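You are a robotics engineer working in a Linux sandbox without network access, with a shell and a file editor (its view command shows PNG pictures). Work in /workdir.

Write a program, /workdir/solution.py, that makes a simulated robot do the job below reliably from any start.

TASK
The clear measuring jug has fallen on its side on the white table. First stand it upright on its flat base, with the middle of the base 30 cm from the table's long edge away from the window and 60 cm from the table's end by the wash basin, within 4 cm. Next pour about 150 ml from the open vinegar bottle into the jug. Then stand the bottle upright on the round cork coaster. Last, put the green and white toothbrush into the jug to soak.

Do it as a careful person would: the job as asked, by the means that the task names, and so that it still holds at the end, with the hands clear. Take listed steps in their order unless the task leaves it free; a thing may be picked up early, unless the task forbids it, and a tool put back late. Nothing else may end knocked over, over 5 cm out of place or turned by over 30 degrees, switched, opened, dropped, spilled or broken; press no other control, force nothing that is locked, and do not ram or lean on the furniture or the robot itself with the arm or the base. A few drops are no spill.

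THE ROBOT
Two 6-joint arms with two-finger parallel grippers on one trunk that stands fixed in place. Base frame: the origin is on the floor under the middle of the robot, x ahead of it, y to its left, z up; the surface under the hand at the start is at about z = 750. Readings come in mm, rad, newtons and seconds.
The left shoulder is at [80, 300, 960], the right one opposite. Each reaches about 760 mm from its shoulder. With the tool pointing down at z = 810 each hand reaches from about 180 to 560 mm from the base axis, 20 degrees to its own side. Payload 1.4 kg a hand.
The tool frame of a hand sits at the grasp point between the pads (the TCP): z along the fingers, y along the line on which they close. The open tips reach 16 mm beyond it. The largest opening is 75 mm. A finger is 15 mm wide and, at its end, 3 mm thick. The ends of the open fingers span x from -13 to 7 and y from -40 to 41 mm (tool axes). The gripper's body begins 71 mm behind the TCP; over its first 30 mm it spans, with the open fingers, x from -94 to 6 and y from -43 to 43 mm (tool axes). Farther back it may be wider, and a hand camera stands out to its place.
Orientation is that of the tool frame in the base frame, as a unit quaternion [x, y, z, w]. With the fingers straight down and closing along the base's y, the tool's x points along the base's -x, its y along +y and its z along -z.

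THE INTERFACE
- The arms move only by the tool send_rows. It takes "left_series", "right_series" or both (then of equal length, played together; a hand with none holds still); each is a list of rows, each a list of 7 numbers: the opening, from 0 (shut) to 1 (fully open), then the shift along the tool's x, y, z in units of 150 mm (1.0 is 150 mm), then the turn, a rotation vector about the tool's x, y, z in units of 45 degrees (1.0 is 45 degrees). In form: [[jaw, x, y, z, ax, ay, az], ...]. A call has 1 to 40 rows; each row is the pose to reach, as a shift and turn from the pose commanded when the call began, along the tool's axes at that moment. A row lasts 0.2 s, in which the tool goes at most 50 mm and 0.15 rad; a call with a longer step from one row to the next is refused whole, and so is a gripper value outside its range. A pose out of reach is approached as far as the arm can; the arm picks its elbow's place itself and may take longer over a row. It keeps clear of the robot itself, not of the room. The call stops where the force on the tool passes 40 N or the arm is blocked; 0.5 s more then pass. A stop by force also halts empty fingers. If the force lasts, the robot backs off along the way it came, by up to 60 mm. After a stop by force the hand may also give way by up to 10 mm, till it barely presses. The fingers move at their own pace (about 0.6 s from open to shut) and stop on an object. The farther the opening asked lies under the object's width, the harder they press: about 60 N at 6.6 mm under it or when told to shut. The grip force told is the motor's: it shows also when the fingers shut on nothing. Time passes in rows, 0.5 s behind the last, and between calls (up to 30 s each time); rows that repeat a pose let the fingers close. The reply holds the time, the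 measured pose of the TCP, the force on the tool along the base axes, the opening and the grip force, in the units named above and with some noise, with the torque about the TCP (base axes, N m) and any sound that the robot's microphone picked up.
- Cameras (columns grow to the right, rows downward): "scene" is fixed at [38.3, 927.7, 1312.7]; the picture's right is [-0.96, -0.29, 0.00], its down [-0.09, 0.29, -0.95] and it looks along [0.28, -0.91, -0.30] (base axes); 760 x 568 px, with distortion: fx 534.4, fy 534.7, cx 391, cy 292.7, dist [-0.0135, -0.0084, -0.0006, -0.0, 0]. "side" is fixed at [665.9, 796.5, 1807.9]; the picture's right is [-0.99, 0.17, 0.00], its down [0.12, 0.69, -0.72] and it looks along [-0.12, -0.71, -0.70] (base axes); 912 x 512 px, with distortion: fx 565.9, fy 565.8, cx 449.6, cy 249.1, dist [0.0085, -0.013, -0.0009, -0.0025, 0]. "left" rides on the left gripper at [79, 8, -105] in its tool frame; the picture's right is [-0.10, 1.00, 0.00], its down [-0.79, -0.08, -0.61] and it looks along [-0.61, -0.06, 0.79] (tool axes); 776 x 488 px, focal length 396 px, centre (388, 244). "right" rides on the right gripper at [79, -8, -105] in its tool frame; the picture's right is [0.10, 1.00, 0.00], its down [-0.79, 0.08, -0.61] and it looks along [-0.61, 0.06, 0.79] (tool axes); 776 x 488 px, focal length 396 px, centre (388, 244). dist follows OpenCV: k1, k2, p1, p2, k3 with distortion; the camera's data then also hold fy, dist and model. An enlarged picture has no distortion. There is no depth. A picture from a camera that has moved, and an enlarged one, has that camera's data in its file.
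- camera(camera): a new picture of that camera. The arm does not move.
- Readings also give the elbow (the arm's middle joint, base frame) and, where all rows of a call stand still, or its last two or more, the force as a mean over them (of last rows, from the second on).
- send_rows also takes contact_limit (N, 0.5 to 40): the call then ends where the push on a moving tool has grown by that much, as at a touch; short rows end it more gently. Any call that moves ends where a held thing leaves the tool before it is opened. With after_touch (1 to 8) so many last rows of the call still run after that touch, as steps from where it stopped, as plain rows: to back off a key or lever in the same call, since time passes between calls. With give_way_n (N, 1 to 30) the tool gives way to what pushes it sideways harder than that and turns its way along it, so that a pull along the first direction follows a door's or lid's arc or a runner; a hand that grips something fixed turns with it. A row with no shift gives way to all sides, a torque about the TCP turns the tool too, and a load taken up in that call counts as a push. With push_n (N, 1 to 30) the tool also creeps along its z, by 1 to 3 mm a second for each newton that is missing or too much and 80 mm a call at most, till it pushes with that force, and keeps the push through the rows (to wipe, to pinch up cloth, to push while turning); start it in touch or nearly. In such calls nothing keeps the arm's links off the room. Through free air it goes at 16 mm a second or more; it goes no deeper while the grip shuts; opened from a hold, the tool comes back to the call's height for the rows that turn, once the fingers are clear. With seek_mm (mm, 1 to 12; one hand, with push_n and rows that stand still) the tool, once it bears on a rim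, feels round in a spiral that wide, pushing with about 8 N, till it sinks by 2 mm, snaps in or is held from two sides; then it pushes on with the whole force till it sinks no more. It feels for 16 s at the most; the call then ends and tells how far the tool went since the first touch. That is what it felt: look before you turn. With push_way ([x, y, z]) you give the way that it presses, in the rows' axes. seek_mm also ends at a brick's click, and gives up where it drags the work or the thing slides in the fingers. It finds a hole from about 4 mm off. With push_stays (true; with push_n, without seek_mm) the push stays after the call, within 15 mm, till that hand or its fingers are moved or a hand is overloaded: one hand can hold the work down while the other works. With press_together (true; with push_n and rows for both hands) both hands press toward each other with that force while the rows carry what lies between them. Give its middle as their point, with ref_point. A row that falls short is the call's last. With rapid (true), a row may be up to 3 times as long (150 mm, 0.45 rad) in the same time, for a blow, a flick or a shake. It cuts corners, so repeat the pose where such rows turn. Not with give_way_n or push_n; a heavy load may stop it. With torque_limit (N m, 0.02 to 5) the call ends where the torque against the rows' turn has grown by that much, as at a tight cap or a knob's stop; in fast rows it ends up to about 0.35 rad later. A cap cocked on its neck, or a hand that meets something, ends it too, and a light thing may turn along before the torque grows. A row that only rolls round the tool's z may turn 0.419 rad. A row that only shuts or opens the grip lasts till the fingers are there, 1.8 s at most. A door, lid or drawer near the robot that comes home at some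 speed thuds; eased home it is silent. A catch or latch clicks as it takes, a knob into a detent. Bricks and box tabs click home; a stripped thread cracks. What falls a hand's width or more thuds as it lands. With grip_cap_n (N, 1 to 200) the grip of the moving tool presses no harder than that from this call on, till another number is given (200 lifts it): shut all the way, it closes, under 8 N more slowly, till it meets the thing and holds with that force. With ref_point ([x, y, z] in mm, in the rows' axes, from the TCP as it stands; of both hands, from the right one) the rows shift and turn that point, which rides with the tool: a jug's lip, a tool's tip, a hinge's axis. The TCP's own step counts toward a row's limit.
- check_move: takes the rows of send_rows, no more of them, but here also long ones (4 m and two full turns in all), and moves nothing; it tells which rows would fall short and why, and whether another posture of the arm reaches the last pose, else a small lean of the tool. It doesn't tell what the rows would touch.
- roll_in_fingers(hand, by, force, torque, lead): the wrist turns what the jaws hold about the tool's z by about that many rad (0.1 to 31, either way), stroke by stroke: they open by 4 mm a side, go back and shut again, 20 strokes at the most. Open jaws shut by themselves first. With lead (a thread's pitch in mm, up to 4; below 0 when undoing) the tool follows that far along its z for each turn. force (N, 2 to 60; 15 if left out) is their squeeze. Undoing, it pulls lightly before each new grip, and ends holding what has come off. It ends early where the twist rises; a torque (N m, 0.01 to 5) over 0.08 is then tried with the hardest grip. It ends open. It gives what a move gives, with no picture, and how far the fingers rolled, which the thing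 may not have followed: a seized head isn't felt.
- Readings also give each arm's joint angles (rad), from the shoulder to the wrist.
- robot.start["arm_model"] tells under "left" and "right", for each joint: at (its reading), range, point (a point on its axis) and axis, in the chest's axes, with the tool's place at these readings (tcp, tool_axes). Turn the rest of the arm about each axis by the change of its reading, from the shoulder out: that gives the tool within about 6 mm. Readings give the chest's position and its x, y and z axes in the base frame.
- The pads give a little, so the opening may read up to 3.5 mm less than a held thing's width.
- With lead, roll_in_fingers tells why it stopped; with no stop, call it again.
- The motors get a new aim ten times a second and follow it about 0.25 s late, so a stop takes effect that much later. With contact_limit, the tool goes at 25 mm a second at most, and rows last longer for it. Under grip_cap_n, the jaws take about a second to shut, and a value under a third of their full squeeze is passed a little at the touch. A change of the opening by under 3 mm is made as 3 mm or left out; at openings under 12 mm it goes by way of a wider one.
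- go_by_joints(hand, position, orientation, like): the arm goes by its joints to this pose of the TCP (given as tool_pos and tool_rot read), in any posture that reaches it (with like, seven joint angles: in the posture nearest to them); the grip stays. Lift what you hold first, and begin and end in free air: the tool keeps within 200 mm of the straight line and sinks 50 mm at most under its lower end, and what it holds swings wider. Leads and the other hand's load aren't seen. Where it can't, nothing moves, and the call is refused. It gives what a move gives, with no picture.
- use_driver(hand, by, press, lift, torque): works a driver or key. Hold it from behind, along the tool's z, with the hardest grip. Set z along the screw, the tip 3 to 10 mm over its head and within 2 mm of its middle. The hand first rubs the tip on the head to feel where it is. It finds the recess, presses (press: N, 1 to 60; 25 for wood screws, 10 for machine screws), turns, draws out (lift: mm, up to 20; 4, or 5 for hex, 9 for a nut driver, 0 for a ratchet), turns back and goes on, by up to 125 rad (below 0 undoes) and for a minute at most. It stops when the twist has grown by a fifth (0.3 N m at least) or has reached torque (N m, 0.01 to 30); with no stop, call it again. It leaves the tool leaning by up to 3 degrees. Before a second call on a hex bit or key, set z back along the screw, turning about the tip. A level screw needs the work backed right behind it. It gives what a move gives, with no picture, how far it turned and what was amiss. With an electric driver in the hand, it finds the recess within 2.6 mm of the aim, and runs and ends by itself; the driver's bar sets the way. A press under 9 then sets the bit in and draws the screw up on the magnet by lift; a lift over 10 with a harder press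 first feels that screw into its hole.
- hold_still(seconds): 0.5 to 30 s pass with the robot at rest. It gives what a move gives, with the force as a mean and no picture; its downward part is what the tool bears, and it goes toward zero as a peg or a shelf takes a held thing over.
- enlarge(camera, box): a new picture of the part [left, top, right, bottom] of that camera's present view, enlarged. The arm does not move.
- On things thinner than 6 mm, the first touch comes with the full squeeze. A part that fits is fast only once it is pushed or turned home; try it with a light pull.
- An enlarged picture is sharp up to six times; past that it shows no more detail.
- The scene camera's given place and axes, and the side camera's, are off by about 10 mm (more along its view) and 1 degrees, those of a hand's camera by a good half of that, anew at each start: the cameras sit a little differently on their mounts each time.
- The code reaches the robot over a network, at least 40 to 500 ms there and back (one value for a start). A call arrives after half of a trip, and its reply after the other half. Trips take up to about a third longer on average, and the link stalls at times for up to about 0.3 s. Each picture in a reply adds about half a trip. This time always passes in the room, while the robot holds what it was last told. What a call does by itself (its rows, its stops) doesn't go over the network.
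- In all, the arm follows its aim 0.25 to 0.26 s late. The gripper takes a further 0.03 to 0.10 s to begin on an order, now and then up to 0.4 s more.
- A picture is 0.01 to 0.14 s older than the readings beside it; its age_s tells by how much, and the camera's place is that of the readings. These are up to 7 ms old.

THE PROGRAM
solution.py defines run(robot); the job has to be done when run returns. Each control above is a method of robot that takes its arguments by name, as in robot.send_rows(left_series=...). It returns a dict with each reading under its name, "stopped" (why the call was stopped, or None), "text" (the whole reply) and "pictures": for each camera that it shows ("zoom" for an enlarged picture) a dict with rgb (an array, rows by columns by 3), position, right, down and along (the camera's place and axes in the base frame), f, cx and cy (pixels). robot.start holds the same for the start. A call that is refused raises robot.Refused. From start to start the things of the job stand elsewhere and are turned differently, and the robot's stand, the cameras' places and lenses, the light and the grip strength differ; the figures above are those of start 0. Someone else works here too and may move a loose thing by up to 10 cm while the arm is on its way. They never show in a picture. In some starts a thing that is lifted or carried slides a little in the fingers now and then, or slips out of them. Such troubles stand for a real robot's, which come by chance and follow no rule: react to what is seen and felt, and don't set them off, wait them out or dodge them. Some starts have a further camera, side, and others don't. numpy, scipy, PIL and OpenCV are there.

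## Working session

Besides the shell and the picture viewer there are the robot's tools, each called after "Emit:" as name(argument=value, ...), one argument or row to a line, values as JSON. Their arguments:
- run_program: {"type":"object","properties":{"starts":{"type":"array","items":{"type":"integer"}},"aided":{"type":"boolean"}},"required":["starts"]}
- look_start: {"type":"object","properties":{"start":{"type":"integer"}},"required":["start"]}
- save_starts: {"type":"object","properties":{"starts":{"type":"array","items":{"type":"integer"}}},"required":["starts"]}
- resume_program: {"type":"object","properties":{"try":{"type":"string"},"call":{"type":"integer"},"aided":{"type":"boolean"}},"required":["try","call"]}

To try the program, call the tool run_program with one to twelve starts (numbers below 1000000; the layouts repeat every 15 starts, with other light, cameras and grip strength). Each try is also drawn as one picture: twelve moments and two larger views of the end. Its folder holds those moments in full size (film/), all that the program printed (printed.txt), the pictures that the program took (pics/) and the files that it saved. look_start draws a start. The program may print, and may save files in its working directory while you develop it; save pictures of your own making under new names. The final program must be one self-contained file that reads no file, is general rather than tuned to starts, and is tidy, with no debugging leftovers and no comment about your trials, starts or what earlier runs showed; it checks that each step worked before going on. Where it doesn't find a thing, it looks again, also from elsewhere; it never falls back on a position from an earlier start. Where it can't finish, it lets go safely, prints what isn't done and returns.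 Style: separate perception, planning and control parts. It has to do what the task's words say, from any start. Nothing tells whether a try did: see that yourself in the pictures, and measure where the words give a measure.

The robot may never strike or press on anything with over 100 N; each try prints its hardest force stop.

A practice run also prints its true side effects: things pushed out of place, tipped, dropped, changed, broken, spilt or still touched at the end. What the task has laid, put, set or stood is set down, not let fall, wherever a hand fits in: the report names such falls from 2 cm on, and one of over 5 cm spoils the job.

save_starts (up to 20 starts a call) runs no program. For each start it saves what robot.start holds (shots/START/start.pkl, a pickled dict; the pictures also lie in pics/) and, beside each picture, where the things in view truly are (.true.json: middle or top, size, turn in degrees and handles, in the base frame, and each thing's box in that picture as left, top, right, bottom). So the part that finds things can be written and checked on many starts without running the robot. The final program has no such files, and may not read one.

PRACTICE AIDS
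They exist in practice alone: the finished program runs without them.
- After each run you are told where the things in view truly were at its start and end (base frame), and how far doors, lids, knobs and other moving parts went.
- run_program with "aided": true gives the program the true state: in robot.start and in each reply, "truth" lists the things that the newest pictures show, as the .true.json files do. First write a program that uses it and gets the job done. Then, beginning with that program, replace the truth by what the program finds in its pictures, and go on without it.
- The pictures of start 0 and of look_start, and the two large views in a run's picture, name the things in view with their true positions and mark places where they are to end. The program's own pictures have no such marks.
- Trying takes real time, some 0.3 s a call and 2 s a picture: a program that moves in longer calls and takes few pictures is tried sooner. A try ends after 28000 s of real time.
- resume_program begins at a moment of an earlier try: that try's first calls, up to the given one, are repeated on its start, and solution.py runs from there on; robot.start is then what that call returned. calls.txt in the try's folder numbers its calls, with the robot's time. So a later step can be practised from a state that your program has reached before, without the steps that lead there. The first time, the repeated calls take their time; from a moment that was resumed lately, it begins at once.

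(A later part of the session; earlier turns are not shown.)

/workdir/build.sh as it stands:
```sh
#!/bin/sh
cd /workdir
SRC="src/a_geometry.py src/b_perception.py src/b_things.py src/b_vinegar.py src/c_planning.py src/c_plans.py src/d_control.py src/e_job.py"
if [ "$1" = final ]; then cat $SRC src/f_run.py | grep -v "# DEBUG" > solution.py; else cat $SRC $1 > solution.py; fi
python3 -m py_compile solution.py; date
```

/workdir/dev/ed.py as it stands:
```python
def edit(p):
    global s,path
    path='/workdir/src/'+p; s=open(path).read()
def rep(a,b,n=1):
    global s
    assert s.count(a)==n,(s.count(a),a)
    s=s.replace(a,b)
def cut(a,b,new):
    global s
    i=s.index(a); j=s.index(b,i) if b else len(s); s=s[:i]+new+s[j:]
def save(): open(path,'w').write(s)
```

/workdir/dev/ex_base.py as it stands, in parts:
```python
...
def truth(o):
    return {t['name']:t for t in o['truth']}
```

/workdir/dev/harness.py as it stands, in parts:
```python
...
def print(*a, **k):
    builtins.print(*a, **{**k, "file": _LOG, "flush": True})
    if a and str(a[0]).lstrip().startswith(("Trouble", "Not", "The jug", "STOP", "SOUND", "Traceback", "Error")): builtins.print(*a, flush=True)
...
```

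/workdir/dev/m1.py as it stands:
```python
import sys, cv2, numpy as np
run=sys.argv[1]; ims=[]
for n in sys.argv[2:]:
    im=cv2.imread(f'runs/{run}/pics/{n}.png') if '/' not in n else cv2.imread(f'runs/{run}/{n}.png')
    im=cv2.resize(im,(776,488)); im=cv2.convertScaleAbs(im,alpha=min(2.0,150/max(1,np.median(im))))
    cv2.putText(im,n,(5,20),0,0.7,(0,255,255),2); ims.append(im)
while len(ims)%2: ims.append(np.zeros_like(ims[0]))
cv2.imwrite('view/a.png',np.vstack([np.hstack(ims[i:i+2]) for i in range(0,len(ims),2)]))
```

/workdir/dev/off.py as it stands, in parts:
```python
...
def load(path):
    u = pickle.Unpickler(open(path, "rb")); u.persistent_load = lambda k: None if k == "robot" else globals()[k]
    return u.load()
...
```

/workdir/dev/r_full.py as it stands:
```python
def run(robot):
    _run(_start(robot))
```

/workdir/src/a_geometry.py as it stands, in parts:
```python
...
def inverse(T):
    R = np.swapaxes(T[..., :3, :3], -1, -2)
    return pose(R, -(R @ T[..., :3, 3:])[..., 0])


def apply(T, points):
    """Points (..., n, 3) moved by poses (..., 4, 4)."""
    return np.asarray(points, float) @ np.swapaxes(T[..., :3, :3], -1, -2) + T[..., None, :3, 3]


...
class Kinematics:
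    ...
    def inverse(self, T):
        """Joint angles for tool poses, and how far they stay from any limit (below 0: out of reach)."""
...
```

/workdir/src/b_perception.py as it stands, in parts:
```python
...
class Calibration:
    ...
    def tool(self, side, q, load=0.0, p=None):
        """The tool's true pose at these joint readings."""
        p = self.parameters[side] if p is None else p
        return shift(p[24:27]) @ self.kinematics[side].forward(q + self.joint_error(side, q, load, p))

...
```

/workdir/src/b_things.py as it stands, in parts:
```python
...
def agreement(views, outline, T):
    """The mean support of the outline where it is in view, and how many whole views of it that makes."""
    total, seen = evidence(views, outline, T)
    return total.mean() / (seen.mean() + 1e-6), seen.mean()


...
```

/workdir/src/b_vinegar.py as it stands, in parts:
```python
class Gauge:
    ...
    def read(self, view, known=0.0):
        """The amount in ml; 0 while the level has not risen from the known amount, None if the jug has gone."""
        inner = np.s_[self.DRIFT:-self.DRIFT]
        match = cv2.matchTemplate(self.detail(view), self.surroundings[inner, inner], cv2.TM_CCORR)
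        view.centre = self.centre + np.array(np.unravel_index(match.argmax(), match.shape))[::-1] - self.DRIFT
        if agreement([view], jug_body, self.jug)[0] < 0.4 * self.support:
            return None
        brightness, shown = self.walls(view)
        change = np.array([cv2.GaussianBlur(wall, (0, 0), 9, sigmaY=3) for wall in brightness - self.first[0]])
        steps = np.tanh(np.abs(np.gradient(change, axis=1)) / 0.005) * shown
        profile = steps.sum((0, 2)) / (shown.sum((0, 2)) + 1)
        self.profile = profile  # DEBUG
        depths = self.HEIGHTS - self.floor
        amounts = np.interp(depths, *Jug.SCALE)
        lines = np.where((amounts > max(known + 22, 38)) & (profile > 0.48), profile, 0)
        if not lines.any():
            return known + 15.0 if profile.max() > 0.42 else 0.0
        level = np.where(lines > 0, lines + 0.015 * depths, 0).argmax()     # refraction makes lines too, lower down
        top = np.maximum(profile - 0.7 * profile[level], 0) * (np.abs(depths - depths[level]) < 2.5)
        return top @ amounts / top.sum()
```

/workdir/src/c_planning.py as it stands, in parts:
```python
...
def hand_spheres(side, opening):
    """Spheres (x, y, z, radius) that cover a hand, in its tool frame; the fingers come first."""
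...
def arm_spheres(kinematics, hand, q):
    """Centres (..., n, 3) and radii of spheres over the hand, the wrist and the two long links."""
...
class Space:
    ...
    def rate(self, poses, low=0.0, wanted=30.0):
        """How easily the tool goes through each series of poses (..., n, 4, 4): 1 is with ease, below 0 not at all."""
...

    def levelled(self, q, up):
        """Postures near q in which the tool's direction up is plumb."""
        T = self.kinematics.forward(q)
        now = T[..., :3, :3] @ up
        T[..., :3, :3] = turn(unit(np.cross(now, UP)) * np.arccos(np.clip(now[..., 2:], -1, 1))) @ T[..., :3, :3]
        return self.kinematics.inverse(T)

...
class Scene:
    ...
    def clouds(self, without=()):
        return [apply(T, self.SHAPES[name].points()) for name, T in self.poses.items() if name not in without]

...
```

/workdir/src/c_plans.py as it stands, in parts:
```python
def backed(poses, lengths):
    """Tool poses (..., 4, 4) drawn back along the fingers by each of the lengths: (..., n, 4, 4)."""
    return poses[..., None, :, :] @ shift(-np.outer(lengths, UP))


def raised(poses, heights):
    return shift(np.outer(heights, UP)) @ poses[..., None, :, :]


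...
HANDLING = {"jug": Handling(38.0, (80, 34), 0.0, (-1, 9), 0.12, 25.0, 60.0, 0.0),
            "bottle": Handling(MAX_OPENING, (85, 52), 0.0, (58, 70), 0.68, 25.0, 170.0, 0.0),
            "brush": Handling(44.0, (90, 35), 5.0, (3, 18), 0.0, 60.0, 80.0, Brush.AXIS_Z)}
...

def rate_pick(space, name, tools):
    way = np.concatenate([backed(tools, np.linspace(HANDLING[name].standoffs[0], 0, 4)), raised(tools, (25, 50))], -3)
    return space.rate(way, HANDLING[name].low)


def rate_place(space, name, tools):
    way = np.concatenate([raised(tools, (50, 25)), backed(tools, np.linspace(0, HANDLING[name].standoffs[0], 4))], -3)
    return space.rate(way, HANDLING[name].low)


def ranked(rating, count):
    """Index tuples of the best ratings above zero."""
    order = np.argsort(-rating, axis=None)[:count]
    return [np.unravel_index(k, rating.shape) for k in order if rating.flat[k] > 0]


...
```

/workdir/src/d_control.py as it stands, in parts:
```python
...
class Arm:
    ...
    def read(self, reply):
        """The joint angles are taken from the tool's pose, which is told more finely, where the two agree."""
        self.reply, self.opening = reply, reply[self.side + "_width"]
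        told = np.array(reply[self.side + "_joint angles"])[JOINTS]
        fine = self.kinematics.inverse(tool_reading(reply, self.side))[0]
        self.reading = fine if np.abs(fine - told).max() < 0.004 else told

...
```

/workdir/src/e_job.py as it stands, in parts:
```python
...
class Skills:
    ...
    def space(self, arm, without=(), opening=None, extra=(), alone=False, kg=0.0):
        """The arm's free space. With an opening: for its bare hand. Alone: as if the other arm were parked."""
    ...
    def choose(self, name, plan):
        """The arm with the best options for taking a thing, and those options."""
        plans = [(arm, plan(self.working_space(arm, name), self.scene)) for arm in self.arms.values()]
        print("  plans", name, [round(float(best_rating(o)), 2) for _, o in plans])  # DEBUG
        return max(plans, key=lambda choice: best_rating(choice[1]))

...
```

View /workdir/runs/032_start104/film.png

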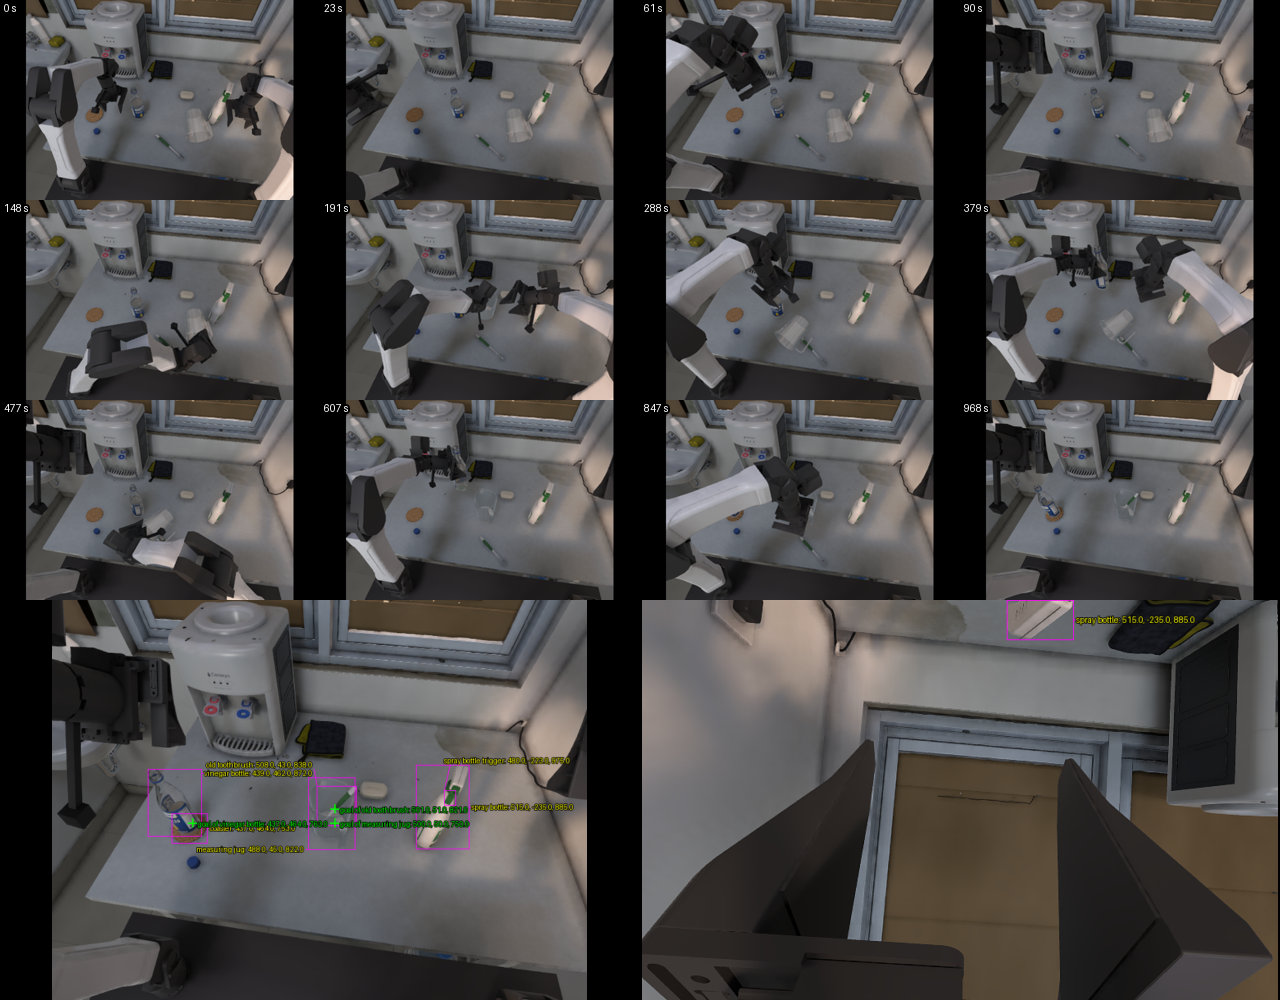

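```bash
cd /workdir && ls runs/032_start104/pics | grep png | tr '\n' ' '; sed -n '75,135p' runs/032_start104/calls.txt | tr '\n' ';'
```

```text
000_left.png 000_right.png 000_scene.png 000_side.png 015_left.png 018_left.png 022_left.png 028_left.png 032_left.png 035_left.png 039_left.png 043_left.png 048_right.png 052_right.png 055_right.png 059_right.png 063_right.png 067_right.png 070_right.png 077_left.png 081_left.png 088_left.png 098_right.png 100_left.png 113_left.png 118_left.png 124_left.png 131_left.png 139_left.png 147_left.png 151_left.png 156_left.png 160_left.png 170_left.png 176_right.png 178_left.png 185_right.png 189_right.png 197_right.png 199_left.png 212_left.png 217_left.png 222_right.png 227_right.png 235_right.png 242_left.png 244_right.png 259_left.png 263_left.png 268_left.png 271_left.png 277_left.png 283_right.png 286_right.png 288_zoom.png 290_zoom.png 292_zoom.png 294_zoom.png 297_zoom.png 299_zoom.png 301_zoom.png 303_zoom.png 305_zoom.png 307_zoom.png 309_zoom.png 312_zoom.png 321_right.png 323_left.png 336_left.png 340_left.png 344_left.png 348_left.png 357_left.png 363_right.png 365_left.png 378_left.png 382_left.png 386_left.png 391_left.png 395_left.png 398_left.png 405_left.png 411_right.png 413_left.png 425_left.png 429_left.png 434_left.png 438_left.png 75 180.9 s send_rows;76 182.1 s hold_still;77 182.3 s camera;78 185.1 s hold_still;79 185.3 s camera;80 188.5 s send_rows;81 191.0 s send_rows;82 192.7 s send_rows;83 194.6 s send_rows;84 196.7 s send_rows;85 198.6 s send_rows;86 202.9 s send_rows;87 206.7 s send_rows;88 207.6 s send_rows;89 208.8 s hold_still;90 209.0 s camera;91 217.4 s send_rows;92 218.3 s send_rows;93 219.5 s hold_still;94 219.6 s camera;95 242.6 s send_rows;96 244.1 s send_rows;97 245.6 s send_rows;98 246.8 s hold_still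;99 247.0 s camera;100 249.3 s send_rows;101 251.1 s send_rows;102 252.8 s send_rows;103 254.2 s send_rows;104 255.4 s hold_still;105 255.7 s camera;106 259.0 s send_rows;107 261.5 s send_rows;108 264.0 s send_rows;109 266.7 s send_rows;110 273.4 s send_rows;111 274.7 s hold_still;112 274.8 s camera;113 276.7 s send_rows;114 279.4 s send_rows;115 283.9 s send_rows;116 288.0 s send_rows;117 288.8 s send_rows;118 290.0 s hold_still;119 290.1 s camera;120 295.5 s send_rows;121 296.4 s send_rows;122 297.6 s hold_still;123 297.8 s camera;124 321.6 s send_rows;125 323.1 s send_rows;126 324.2 s hold_still;127 324.4 s camera;128 326.7 s send_rows;129 328.3 s send_rows;130 329.5 s hold_still;131 329.6 s camera;132 333.0 s send_rows;133 334.5 s send_rows;134 336.1 s send_rows;135 337.5 s send_rows;
```

```bash
cd /workdir && python3 dev/m1.py 032_start104 113_left 118_left 124_left 131_left 139_left 147_left
```

```text
(no output)
```

View /workdir/view/a.png

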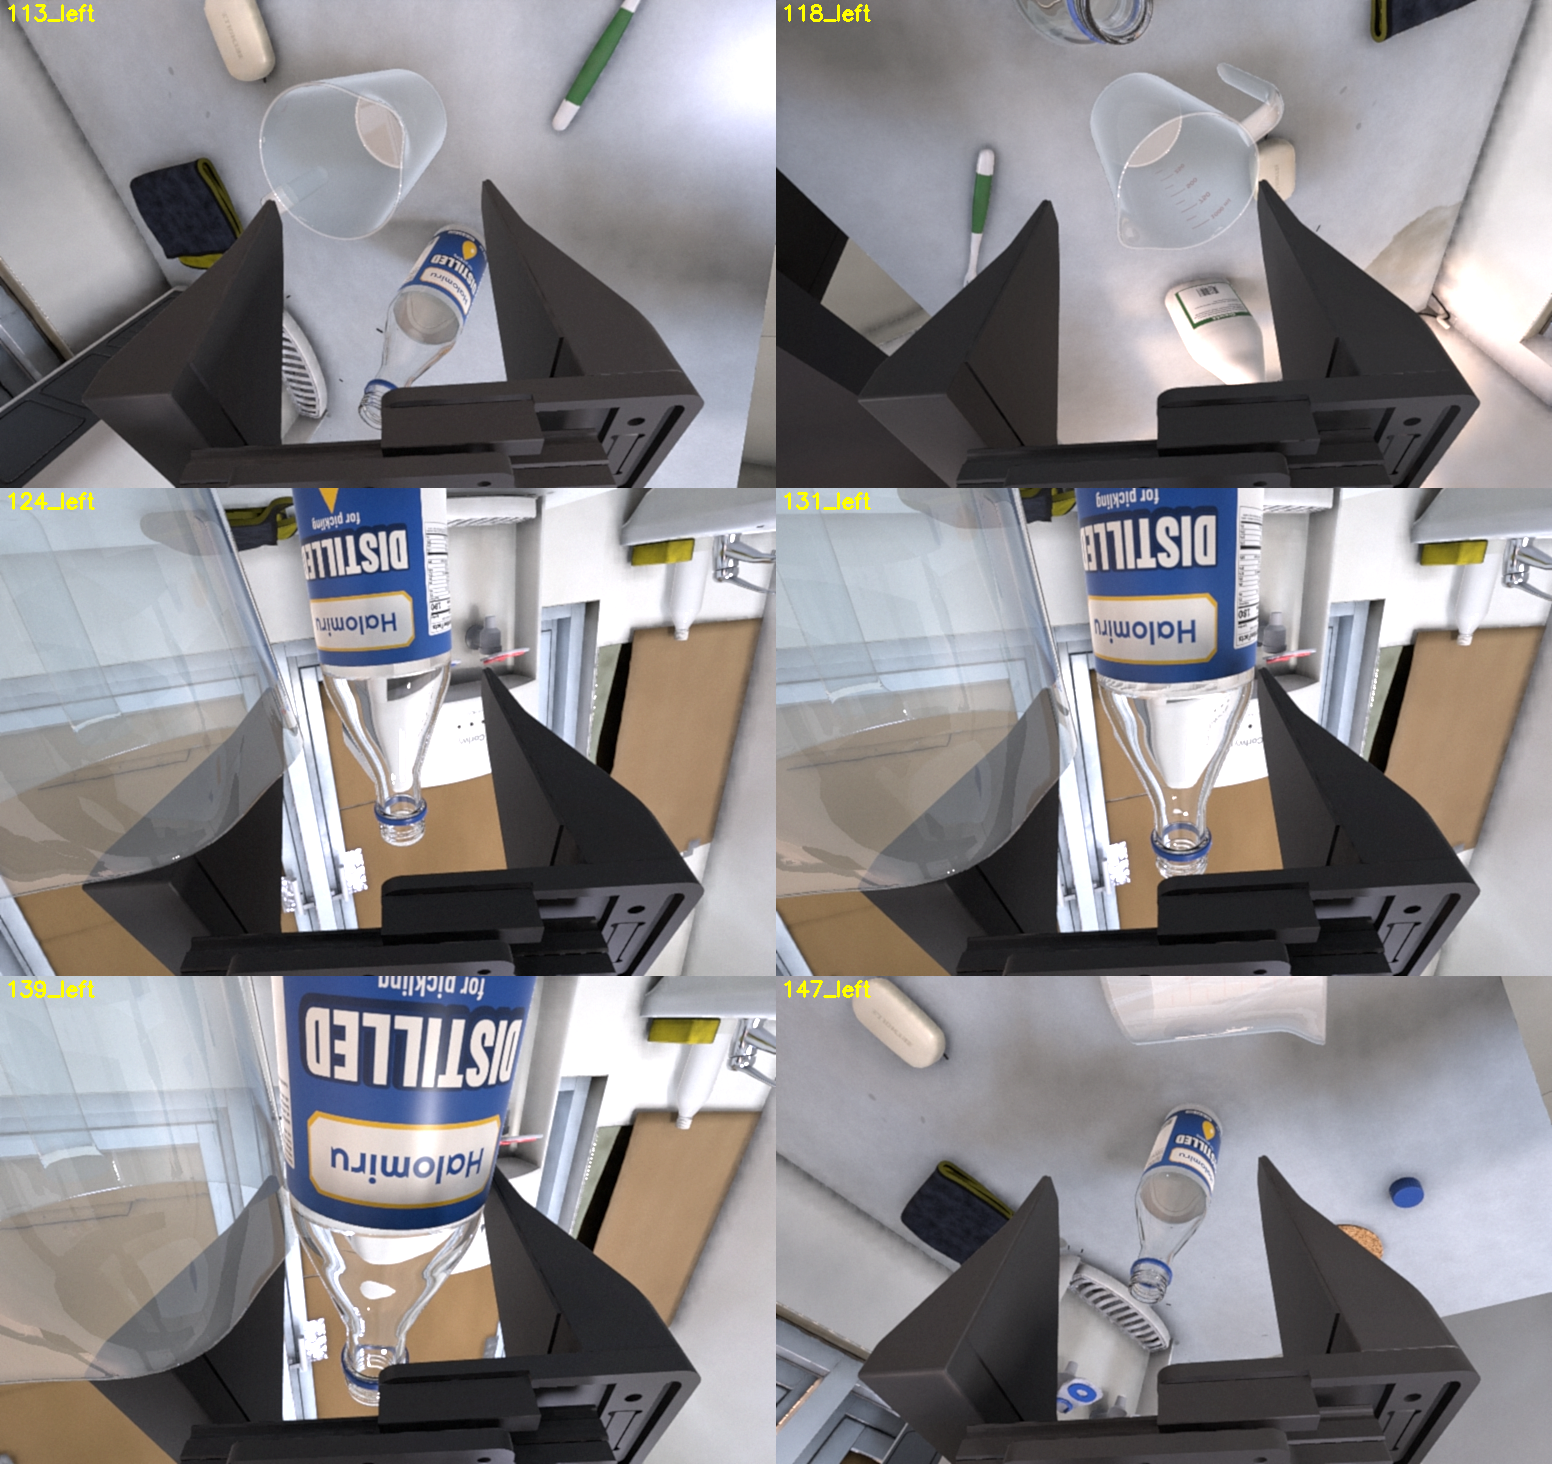

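```bash
cd /workdir && cat > dev/k4.py <<'EOF'
# every unexplained move of a resting thing in harness runs, with the planned gap of that call
exec(open('/workdir/dev/off.py').read())
N={'measuring jug':'jug','vinegar bottle':'bottle','coaster':'coaster','old toothbrush':'brush','spray bottle':'sprayer','lid':'lid','bar of soap':'soap'}
for run in sorted(glob.glob('runs/0[23]*/truth.pkl')):
    run=run[:-10]
    if run[5:8]<'024' or (sys.argv[1:] and not any(a in run for a in sys.argv[1:])): continue
    TR=pickle.load(open(run+'/truth.pkl','rb')); S={s[0]:s for s in pickle.load(open(run+'/sends.pkl','rb'))}
    cps=sorted(glob.glob(run+'/cp_*.pkl'),key=lambda f:int(f.split('_')[-1][:-4]))
    if not cps: continue
    cal=load(cps[0])[0].calibration
    last={}; op={'left':75,'right':75}
    for n in sorted(TR):
        for t in TR[n]:
            if t['name'] not in N: continue
            c=np.array(t['centre'],float); name=N[t['name']]
            if name in last:
                m,c0,t0=last[name]
                rest={'jug':(798,822),'bottle':(866,872),'coaster':(753,),'brush':(758,)}.get(name,(c0[2],))
                if np.linalg.norm(c-c0)>12 and min(abs(c0[2]-r) for r in rest)<2 and min(abs(c[2]-r) for r in rest)<2:
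                    sends=[S[k] for k in range(m+1,n+1) if k in S]
                    if any(s[10]<66 and name in('jug','bottle') and np.linalg.norm(cal.tool(s[1],s[6])[:3,3]-c)<130 and s[10]>2 for s in sends) and 0: pass
                    info=[]
                    for s in sends:
                        q=np.vstack([s[4][None],s[5]]); qq=np.vstack([np.linspace(a,b,4) for a,b in zip(q[:-1],q[1:])]); T=cal.tool(s[1],qq)
                        d=np.linalg.norm(T[:,:3,3]-c0,axis=1)
                        qc=cal.kinematics[s[1]].inverse(T)[0]; C,R=arm_spheres(cal.kinematics[s[1]],hand_spheres(s[1],75),qc)
                        gap=(np.linalg.norm((C-c0)*[1,1,0],axis=-1)-R)[C[...,2]-R<c0[2]*2-750+5]
                        info.append(f"{s[0]}{s[1][0]} op{s[10]:.0f} d {d[0]:.0f}>{d.min():.0f}>{d[-1]:.0f} hgap {gap.min() if len(gap) else 999:.0f}")
                    print(run[5:],m,n,name,c0,(c-c0),'%.0f'%np.linalg.norm(c-c0),'yaw',t0.get('yaw'),t.get('yaw'),'|',' ; '.join(info[-3:]))
            last[name]=(n,c,t)
EOF
python3 dev/k4.py | cut -c1-260
```

```text
025_start10 183 184 brush [266. -56. 758.] [ 74. -31.   0.] 80 yaw 43.0 71.0 | 184l op44 d 98>43>43 hgap 999
026_start16 189 190 brush [ 394. -237.  758.] [-77.  43.   0.] 88 yaw -99.0 -79.0 | 190r op44 d 112>88>88 hgap 999
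027_start22 185 186 brush [ 299. -281.  758.] [70. 45.  0.] 83 yaw 60.0 62.0 | 186r op44 d 124>93>93 hgap 999
027_start26 186 187 brush [ 428. -261.  758.] [-56.  44.   0.] 71 yaw -98.0 -102.0 | 187r op44 d 137>108>108 hgap 999
028_start23 85 86 jug [523. -50. 822.] [-49. -30.   0.] 57 yaw 10.0 9.0 | 86r op75 d 189>173>236 hgap 143
029_start31 179 180 brush [ 394. -237.  758.] [-74. -31.   0.] 80 yaw -99.0 -83.0 | 180r op44 d 117>87>87 hgap 999
029_start32 100 101 jug [519.  53. 822.] [-80. -16.   0.] 82 yaw 17.0 18.0 | 101l op75 d 188>138>138 hgap 106
029_start33 175 176 brush [ 382. -175.  758.] [ 7. 51.  0.] 51 yaw 6.0 2.0 | 176r op44 d 134>101>101 hgap 999
030_start37 182 183 brush [ 299. -281.  758.] [61. 28.  0.] 67 yaw 60.0 68.0 | 183r op44 d 151>101>101 hgap 999
031_start39 97 98 jug [570. 105. 822.] [-48.   4.   0.] 48 yaw 9.0 10.0 | 98l op75 d 248>168>211 hgap 125
```

```bash
cd /workdir && cat > dev/k5.py <<'EOF'
exec(open('/workdir/dev/off.py').read())
for run in sorted(glob.glob('runs/0[23]*/log.txt')):
    if not any(a in run for a in sys.argv[1:]): continue
    for line in open(run):
        if not line.startswith('== ') or not any(k in line for k in ('pour','stand_jug','soak')): continue
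        n=int(line.split('call ')[1].split(',')[0]); job,_=load(run[:-7]+f'cp_{n}.pkl'); sc=job.scene
        if any(a.holds for a in job.arms.values()): continue
        name,plan={'pour':('bottle',functools.partial(plan_bottle,needs=(plan_pour,plan_coaster))),'stan':('jug',plan_jug),'soak':('brush',plan_brush)}[line[3:7]]
        t=time.process_time(); sys.stdout=open('/dev/null','w'); arm,o=job.choose(name,plan); sys.stdout=sys.__stdout__
        if not o: print(run[5:-8],name,'none'); continue
        T=sc[name]@o[0][1]; h=hand_spheres(arm.side,60); tree=cKDTree(np.vstack(sc.clouds(without=(name,'coaster','brush'))))
        g=[(tree.query(apply(X,h[:,:3]))[0]-h[:,3]).min() for X in backed(T,(85,0))]
        print(run[5:-8],name,arm.side,'%.2f'%o[0][0],'head %.0f dip %.0f'%(np.degrees(np.arctan2(T[1,2],T[0,2])),np.degrees(np.arcsin(-T[2,2]))),'up' if T[2,0]>0 else 'dn','gaps',np.round(g),'%.0fs'%(time.process_time()-t),flush=True)
EOF
timeout 570 python3 dev/k5.py 029 030 031 > /tmp/before.txt; cat /tmp/before.txt
```

```text
029_start31 jug left 1.30 head -44 dip 41 up gaps [159. 193.] 1s
029_start31 bottle left 1.20 head -70 dip 18 dn gaps [172. 100.] 11s
029_start31 brush right 1.30 head 81 dip 75 dn gaps [99. 78.] 1s
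029_start31 brush right 1.30 head 0 dip 90 dn gaps [172. 175.] 2s
029_start32 jug left 1.30 head -37 dip 37 up gaps [186. 133.] 0s
029_start32 bottle left 1.30 head -60 dip 18 dn gaps [126.  54.] 12s
029_start32 jug left 1.30 head -1 dip 35 dn gaps [153.  87.] 2s
029_start32 bottle left 1.30 head -60 dip 18 dn gaps [130.  59.] 11s
029_start32 brush right 1.23 head 117 dip 75 dn gaps [122. 151.] 2s
029_start33 jug left 1.03 head -29 dip 48 up gaps [169. 127.] 0s
029_start33 bottle left 0.89 head -90 dip 34 up gaps [129.  90.] 11s
029_start33 brush right 0.26 head 5 dip 78 dn gaps [80. 84.] 1s
029_start33 brush left 0.89 head 1 dip 78 dn gaps [99. 88.] 2s
029_start38 jug left 1.23 head -60 dip 26 up gaps [ 84. 143.] 0s
029_start38 bottle left 0.89 head -80 dip 18 dn gaps [213. 141.] 9s
029_start38 brush right 0.65 head -10 dip 66 dn gaps [135. 114.] 0s
029_start44 jug left 1.30 head -41 dip 25 up gaps [160.  97.] 1s
029_start44 bottle left 1.30 head 20 dip 18 dn gaps [62. 40.] 10s
029_start44 brush right 1.30 head 55 dip 75 dn gaps [42. 28.] 1s
030_start34 jug left 1.30 head -7 dip 46 up gaps [153. 103.] 0s
030_start34 bottle left 1.30 head 40 dip 18 dn gaps [79. 80.] 9s
030_start34 brush right 1.06 head 0 dip 90 dn gaps [156. 166.] 1s
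030_start35 jug left 1.30 head -27 dip 34 up gaps [185. 148.] 0s
030_start35 bottle left 1.07 head -70 dip 18 dn gaps [206. 132.] 9s
030_start35 brush right 0.84 head 0 dip 90 dn gaps [22. 16.] 1s
030_start36 jug none
030_start36 jug none
030_start36 jug none
030_start36 jug none
030_start36 jug none
030_start37 jug left 1.30 head -42 dip 14 dn gaps [ 82. 139.] 0s
030_start37 bottle left 1.30 head -80 dip 18 dn gaps [201. 140.] 10s
030_start37 brush right 1.30 head 62 dip 66 dn gaps [179. 191.] 2s
030_start37 brush right 1.30 head 71 dip 66 dn gaps [127. 144.] 2s
030_start47 jug left 1.30 head -36 dip 38 up gaps [183. 130.] 0s
030_start47 bottle left 1.30 head -60 dip 18 dn gaps [125.  54.] 9s
030_start47 brush right 1.21 head 117 dip 75 dn gaps [121. 150.] 1s
031_start36 jug left 1.30 head -40 dip 49 up gaps [183. 142.] 0s
031_start36 bottle left 0.89 head -60 dip 34 up gaps [288. 222.] 10s
031_start36 brush right 1.30 head -37 dip 75 dn gaps [56. 49.] 1s
031_start39 jug left 1.30 head -32 dip 23 up gaps [208. 157.] 0s
031_start39 bottle left 1.26 head 30 dip 18 dn gaps [90. 64.] 9s
031_start39 jug left 1.30 head -29 dip 55 dn gaps [96. 99.] 1s
031_start39 bottle left 1.26 head 30 dip 18 dn gaps [85. 59.] 8s
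031_start39 brush right 0.99 head 0 dip 90 dn gaps [66. 73.] 1s
031_start40 jug left 1.30 head -8 dip 46 up gaps [136. 107.] 0s
031_start40 bottle left 0.46 head -70 dip 34 up gaps [179. 112.] 8s
031_start40 brush none
031_start40 brush left 1.30 head -99 dip 66 dn gaps [100. 121.] 1s
031_start41 jug left 1.30 head -30 dip 24 up gaps [305. 236.] 0s
031_start41 bottle left 1.30 head -50 dip 18 dn gaps [136.  82.] 9s
031_start41 brush right 1.30 head 0 dip 90 dn gaps [138. 140.] 1s
031_start42 jug left 1.30 head -24 dip 48 up gaps [224. 184.] 0s
031_start42 bottle left 1.30 head 0 dip 18 dn gaps [72. 53.] 9s
031_start42 brush right 1.30 head 0 dip 90 dn gaps [208. 218.] 1s
```

```bash
cd /workdir && cat > /tmp/w.py <<'EOF'
exec(open('/workdir/dev/ed.py').read())
edit('c_planning.py')
rep('''    def levelled(self, q, up):''','''    def roominess(self, tools, enough=130.0):
        """From 0.6 to 1, by how far the hand stays from the things: each is best come at from its open side."""
        gaps = self.tree.query(apply(tools, self.hand[:self.own:4, :3]), distance_upper_bound=enough)[0]
        return 0.6 + 0.4 * np.minimum(gaps.min(-1) / enough, 1)

    def levelled(self, q, up):''')
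save()
edit('c_plans.py')
cut('def rate_pick(','def ranked(','''def rate_pick(space, name, tools):
    way_in = backed(tools, np.linspace(HANDLING[name].standoffs[0], 0, 4))
    ease = space.rate(np.concatenate([way_in, raised(tools, (25, 50))], -3), HANDLING[name].low)
    return ease * space.roominess(way_in[..., 0, :, :])


def rate_place(space, name, tools):
    way_out = backed(tools, np.linspace(0, HANDLING[name].standoffs[0], 4))
    ease = space.rate(np.concatenate([raised(tools, (50, 25)), way_out], -3), HANDLING[name].low)
    return ease * space.roominess(way_out[..., -1, :, :])


''')
save()
edit('b_vinegar.py')
rep('''        if agreement([view], jug_body, self.jug)[0] < 0.4 * self.support:''','''        if self.support < 0.25 or agreement([view], jug_body, self.jug)[0] < 0.4 * self.support:''')
save()
EOF
python3 /tmp/w.py; timeout 570 python3 dev/k5.py 029 030 031 > /tmp/after.txt; paste /tmp/before.txt <(cut -d' ' -f3- /tmp/after.txt)
```

```text
029_start31 jug left 1.30 head -44 dip 41 up gaps [159. 193.] 1s	left 1.26 head -48 dip 29 up gaps [114. 154.] 1s
029_start31 bottle left 1.20 head -70 dip 18 dn gaps [172. 100.] 11s	left 1.20 head -70 dip 18 dn gaps [172. 100.] 10s
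029_start31 brush right 1.30 head 81 dip 75 dn gaps [99. 78.] 1s	right 1.30 head 81 dip 75 dn gaps [99. 78.] 1s
029_start31 brush right 1.30 head 0 dip 90 dn gaps [172. 175.] 2s	right 1.30 head 0 dip 90 dn gaps [172. 175.] 2s
029_start32 jug left 1.30 head -37 dip 37 up gaps [186. 133.] 0s	left 1.27 head -41 dip 25 up gaps [210. 146.] 0s
029_start32 bottle left 1.30 head -60 dip 18 dn gaps [126.  54.] 12s	left 1.30 head -60 dip 18 dn gaps [126.  54.] 12s
029_start32 jug left 1.30 head -1 dip 35 dn gaps [153.  87.] 2s	left 1.30 head 28 dip 45 dn gaps [199. 131.] 1s
029_start32 bottle left 1.30 head -60 dip 18 dn gaps [130.  59.] 11s	left 1.30 head -60 dip 18 dn gaps [130.  59.] 11s
029_start32 brush right 1.23 head 117 dip 75 dn gaps [122. 151.] 2s	right 1.23 head 117 dip 75 dn gaps [122. 151.] 2s
029_start33 jug left 1.03 head -29 dip 48 up gaps [169. 127.] 0s	left 1.03 head -29 dip 48 up gaps [169. 127.] 0s
029_start33 bottle left 0.89 head -90 dip 34 up gaps [129.  90.] 11s	left 0.89 head -90 dip 25 up gaps [133.  86.] 12s
029_start33 brush right 0.26 head 5 dip 78 dn gaps [80. 84.] 1s	right 0.26 head 5 dip 78 dn gaps [80. 84.] 1s
029_start33 brush left 0.89 head 1 dip 78 dn gaps [99. 88.] 2s	left 0.89 head 1 dip 78 dn gaps [99. 88.] 1s
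029_start38 jug left 1.23 head -60 dip 26 up gaps [ 84. 143.] 0s	left 1.23 head -60 dip 26 up gaps [ 84. 143.] 0s
029_start38 bottle left 0.89 head -80 dip 18 dn gaps [213. 141.] 9s	left 0.89 head -80 dip 18 dn gaps [213. 141.] 9s
029_start38 brush right 0.65 head -10 dip 66 dn gaps [135. 114.] 0s	right 0.65 head -10 dip 66 dn gaps [135. 114.] 0s
029_start44 jug left 1.30 head -41 dip 25 up gaps [160.  97.] 1s	left 1.18 head -41 dip 25 up gaps [160.  97.] 0s
029_start44 bottle left 1.30 head 20 dip 18 dn gaps [62. 40.] 10s	left 1.30 head -50 dip 18 dn gaps [139.  63.] 10s
029_start44 brush right 1.30 head 55 dip 75 dn gaps [42. 28.] 1s	right 1.03 head 55 dip 75 dn gaps [46. 31.] 1s
030_start34 jug left 1.30 head -7 dip 46 up gaps [153. 103.] 0s	left 1.22 head -39 dip 36 up gaps [175. 120.] 0s
030_start34 bottle left 1.30 head 40 dip 18 dn gaps [79. 80.] 9s	left 1.30 head -40 dip 18 dn gaps [186. 115.] 9s
030_start34 brush right 1.06 head 0 dip 90 dn gaps [156. 166.] 1s	right 1.06 head 0 dip 90 dn gaps [156. 166.] 1s
030_start35 jug left 1.30 head -27 dip 34 up gaps [185. 148.] 0s	left 1.30 head -43 dip 26 up gaps [142. 166.] 0s
030_start35 bottle left 1.07 head -70 dip 18 dn gaps [206. 132.] 9s	left 1.07 head -70 dip 18 dn gaps [206. 132.] 10s
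030_start35 brush right 0.84 head 0 dip 90 dn gaps [22. 16.] 1s	right 0.60 head 0 dip 90 dn gaps [22. 16.] 1s
030_start36 jug none	none
030_start36 jug none	none
030_start36 jug none	none
030_start36 jug none	none
030_start36 jug none	none
030_start37 jug left 1.30 head -42 dip 14 dn gaps [ 82. 139.] 0s	left 1.30 head -42 dip 14 dn gaps [ 82. 139.] 0s
030_start37 bottle left 1.30 head -80 dip 18 dn gaps [201. 140.] 10s	left 1.30 head -80 dip 18 dn gaps [201. 140.] 11s
030_start37 brush right 1.30 head 62 dip 66 dn gaps [179. 191.] 2s	right 1.30 head 62 dip 66 dn gaps [179. 191.] 2s
030_start37 brush right 1.30 head 71 dip 66 dn gaps [127. 144.] 2s	right 1.30 head 71 dip 66 dn gaps [127. 144.] 2s
030_start47 jug left 1.30 head -36 dip 38 up gaps [183. 130.] 0s	left 1.27 head -41 dip 26 up gaps [207. 143.] 0s
030_start47 bottle left 1.30 head -60 dip 18 dn gaps [125.  54.] 9s	left 1.29 head -60 dip 18 dn gaps [125.  54.] 9s
030_start47 brush right 1.21 head 117 dip 75 dn gaps [121. 150.] 1s	right 1.21 head 117 dip 75 dn gaps [121. 150.] 1s
031_start36 jug left 1.30 head -40 dip 49 up gaps [183. 142.] 0s	left 1.30 head -40 dip 49 up gaps [183. 142.] 0s
031_start36 bottle left 0.89 head -60 dip 34 up gaps [288. 222.] 10s	left 0.89 head -60 dip 34 up gaps [288. 222.] 10s
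031_start36 brush right 1.30 head -37 dip 75 dn gaps [56. 49.] 1s	right 1.22 head -37 dip 75 dn gaps [67. 60.] 2s
031_start39 jug left 1.30 head -32 dip 23 up gaps [208. 157.] 0s	left 1.13 head -43 dip 25 up gaps [175. 164.] 0s
031_start39 bottle left 1.26 head 30 dip 18 dn gaps [90. 64.] 9s	left 1.26 head -50 dip 18 dn gaps [170.  91.] 11s
031_start39 jug left 1.30 head -29 dip 55 dn gaps [96. 99.] 1s	left 1.30 head -14 dip 55 dn gaps [117. 112.] 1s
031_start39 bottle left 1.26 head 30 dip 18 dn gaps [85. 59.] 8s	left 1.26 head -50 dip 18 dn gaps [164.  86.] 10s
031_start39 brush right 0.99 head 0 dip 90 dn gaps [66. 73.] 1s	left 0.89 head -83 dip 75 dn gaps [104.  99.] 1s
031_start40 jug left 1.30 head -8 dip 46 up gaps [136. 107.] 0s	left 1.30 head -8 dip 46 up gaps [136. 107.] 0s
031_start40 bottle left 0.46 head -70 dip 34 up gaps [179. 112.] 8s	left 0.46 head -70 dip 34 up gaps [179. 112.] 9s
031_start40 brush none	none
031_start40 brush left 1.30 head -99 dip 66 dn gaps [100. 121.] 1s	left 1.30 head -99 dip 66 dn gaps [100. 121.] 2s
031_start41 jug left 1.30 head -30 dip 24 up gaps [305. 236.] 0s	left 1.30 head -30 dip 24 up gaps [305. 236.] 0s
031_start41 bottle left 1.30 head -50 dip 18 dn gaps [136.  82.] 9s	left 1.30 head -50 dip 18 dn gaps [136.  82.] 10s
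031_start41 brush right 1.30 head 0 dip 90 dn gaps [138. 140.] 1s	right 1.30 head 0 dip 90 dn gaps [138. 140.] 1s
031_start42 jug left 1.30 head -24 dip 48 up gaps [224. 184.] 0s	left 1.30 head -39 dip 27 up gaps [271. 204.] 0s
031_start42 bottle left 1.30 head 0 dip 18 dn gaps [72. 53.] 9s	left 1.30 head -60 dip 18 dn gaps [144.  76.] 12s
031_start42 brush right 1.30 head 0 dip 90 dn gaps [208. 218.] 1s	right 1.30 head 0 dip 90 dn gaps [208. 218.] 1s
```

View /workdir/runs/032_start100/film.png

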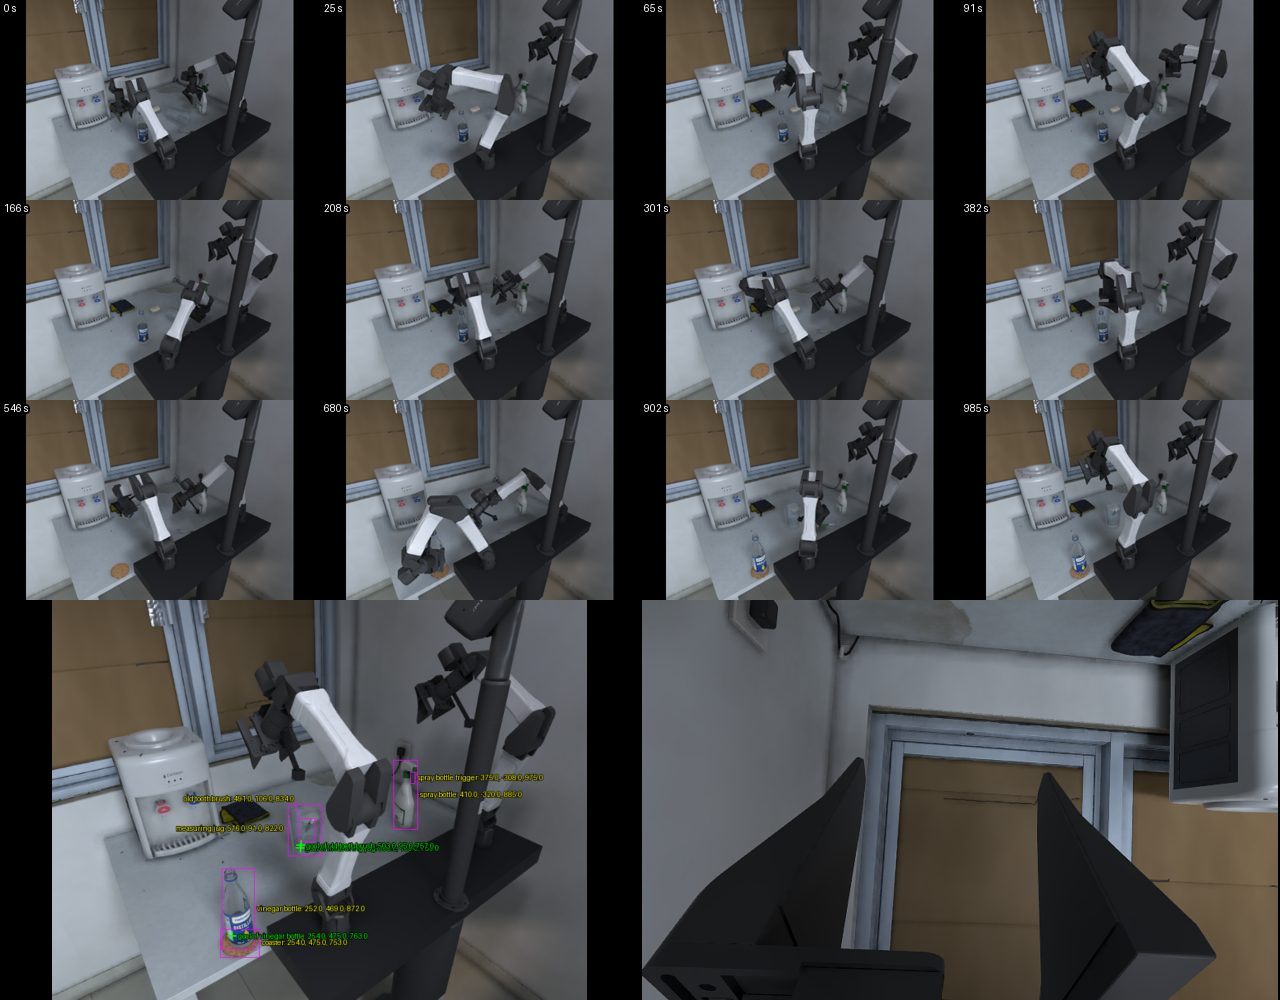

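```bash
cd /workdir && ls runs/032_start100/pics | grep png | tr '\n' ' '
```

```text
000_left.png 000_right.png 000_scene.png 000_side.png 015_left.png 019_left.png 022_left.png 028_left.png 032_left.png 035_left.png 039_left.png 043_left.png 048_right.png 052_right.png 055_right.png 060_right.png 064_right.png 068_right.png 071_right.png 078_left.png 083_left.png 094_left.png 101_right.png 104_left.png 117_left.png 122_left.png 128_left.png 131_left.png 139_left.png 144_right.png 147_left.png 153_right.png 158_right.png 166_right.png 168_left.png 182_left.png 186_left.png 191_left.png 194_left.png 200_left.png 207_right.png 209_left.png 221_left.png 225_left.png 231_left.png 234_left.png 241_left.png 246_right.png 250_right.png 252_zoom.png 254_zoom.png 256_zoom.png 258_zoom.png 260_zoom.png 262_zoom.png 264_zoom.png 267_zoom.png 269_zoom.png 271_zoom.png 273_zoom.png 275_zoom.png 278_zoom.png 287_right.png 289_left.png 291_left.png 298_right.png 302_right.png 309_right.png 312_left.png 324_left.png 329_left.png 334_right.png 338_right.png 344_left.png 347_left.png 354_left.png 362_right.png 364_left.png 376_right.png 380_right.png 385_left.png 388_left.png 396_left.png 402_right.png 404_left.png 415_left.png 419_left.png 423_left.png 427_left.png 
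```

```bash
cd /workdir && python3 dev/m1.py 032_start100 122_left 144_right 153_right 287_right 289_left 298_right
```

```text
(no output)
```

View /workdir/view/a.png

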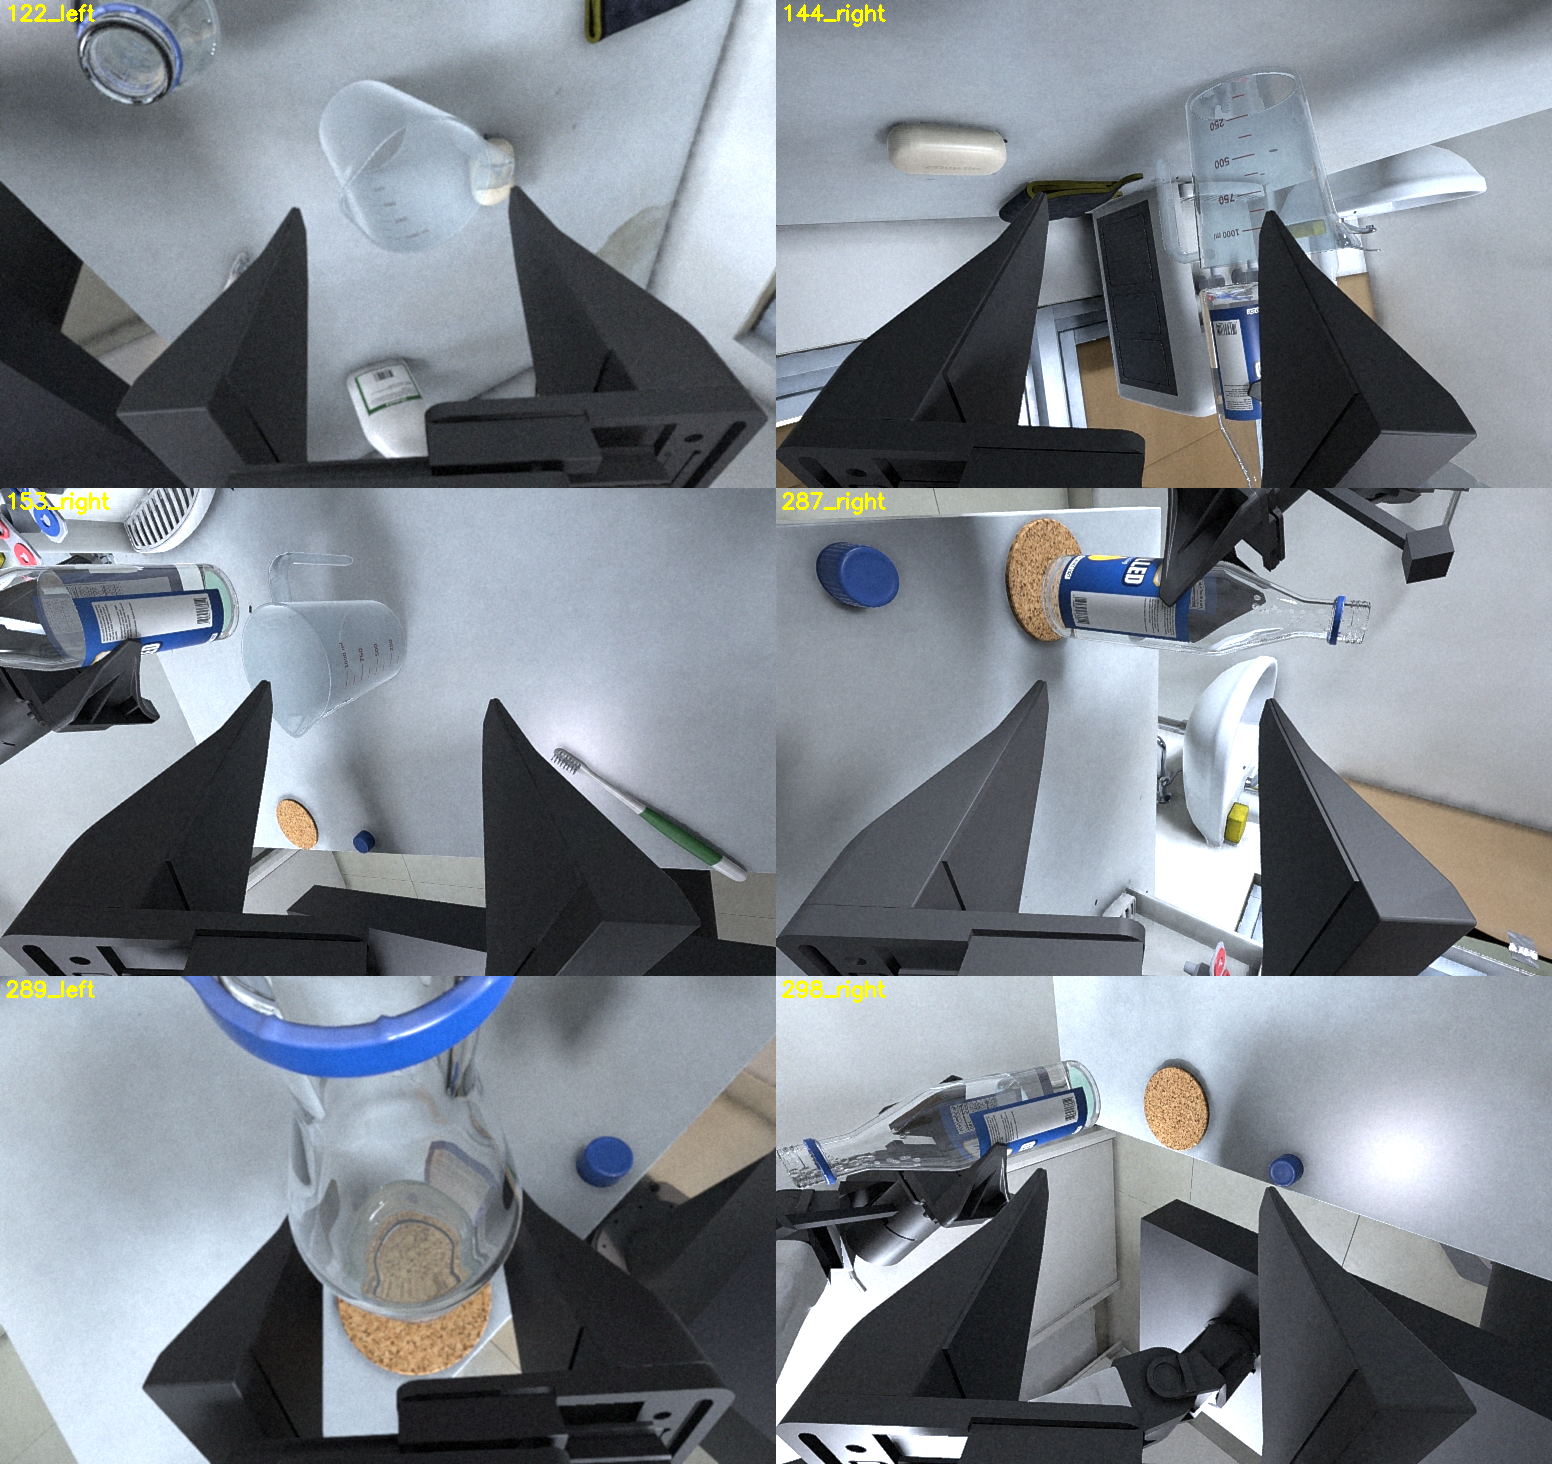

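```bash
cd /workdir && ./build.sh "dev/harness.py dev/r_full.py"; df -h /workdir | tail -1
```

```text
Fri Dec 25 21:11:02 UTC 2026
/dev/vda        252G   26G   57G  31% /
```

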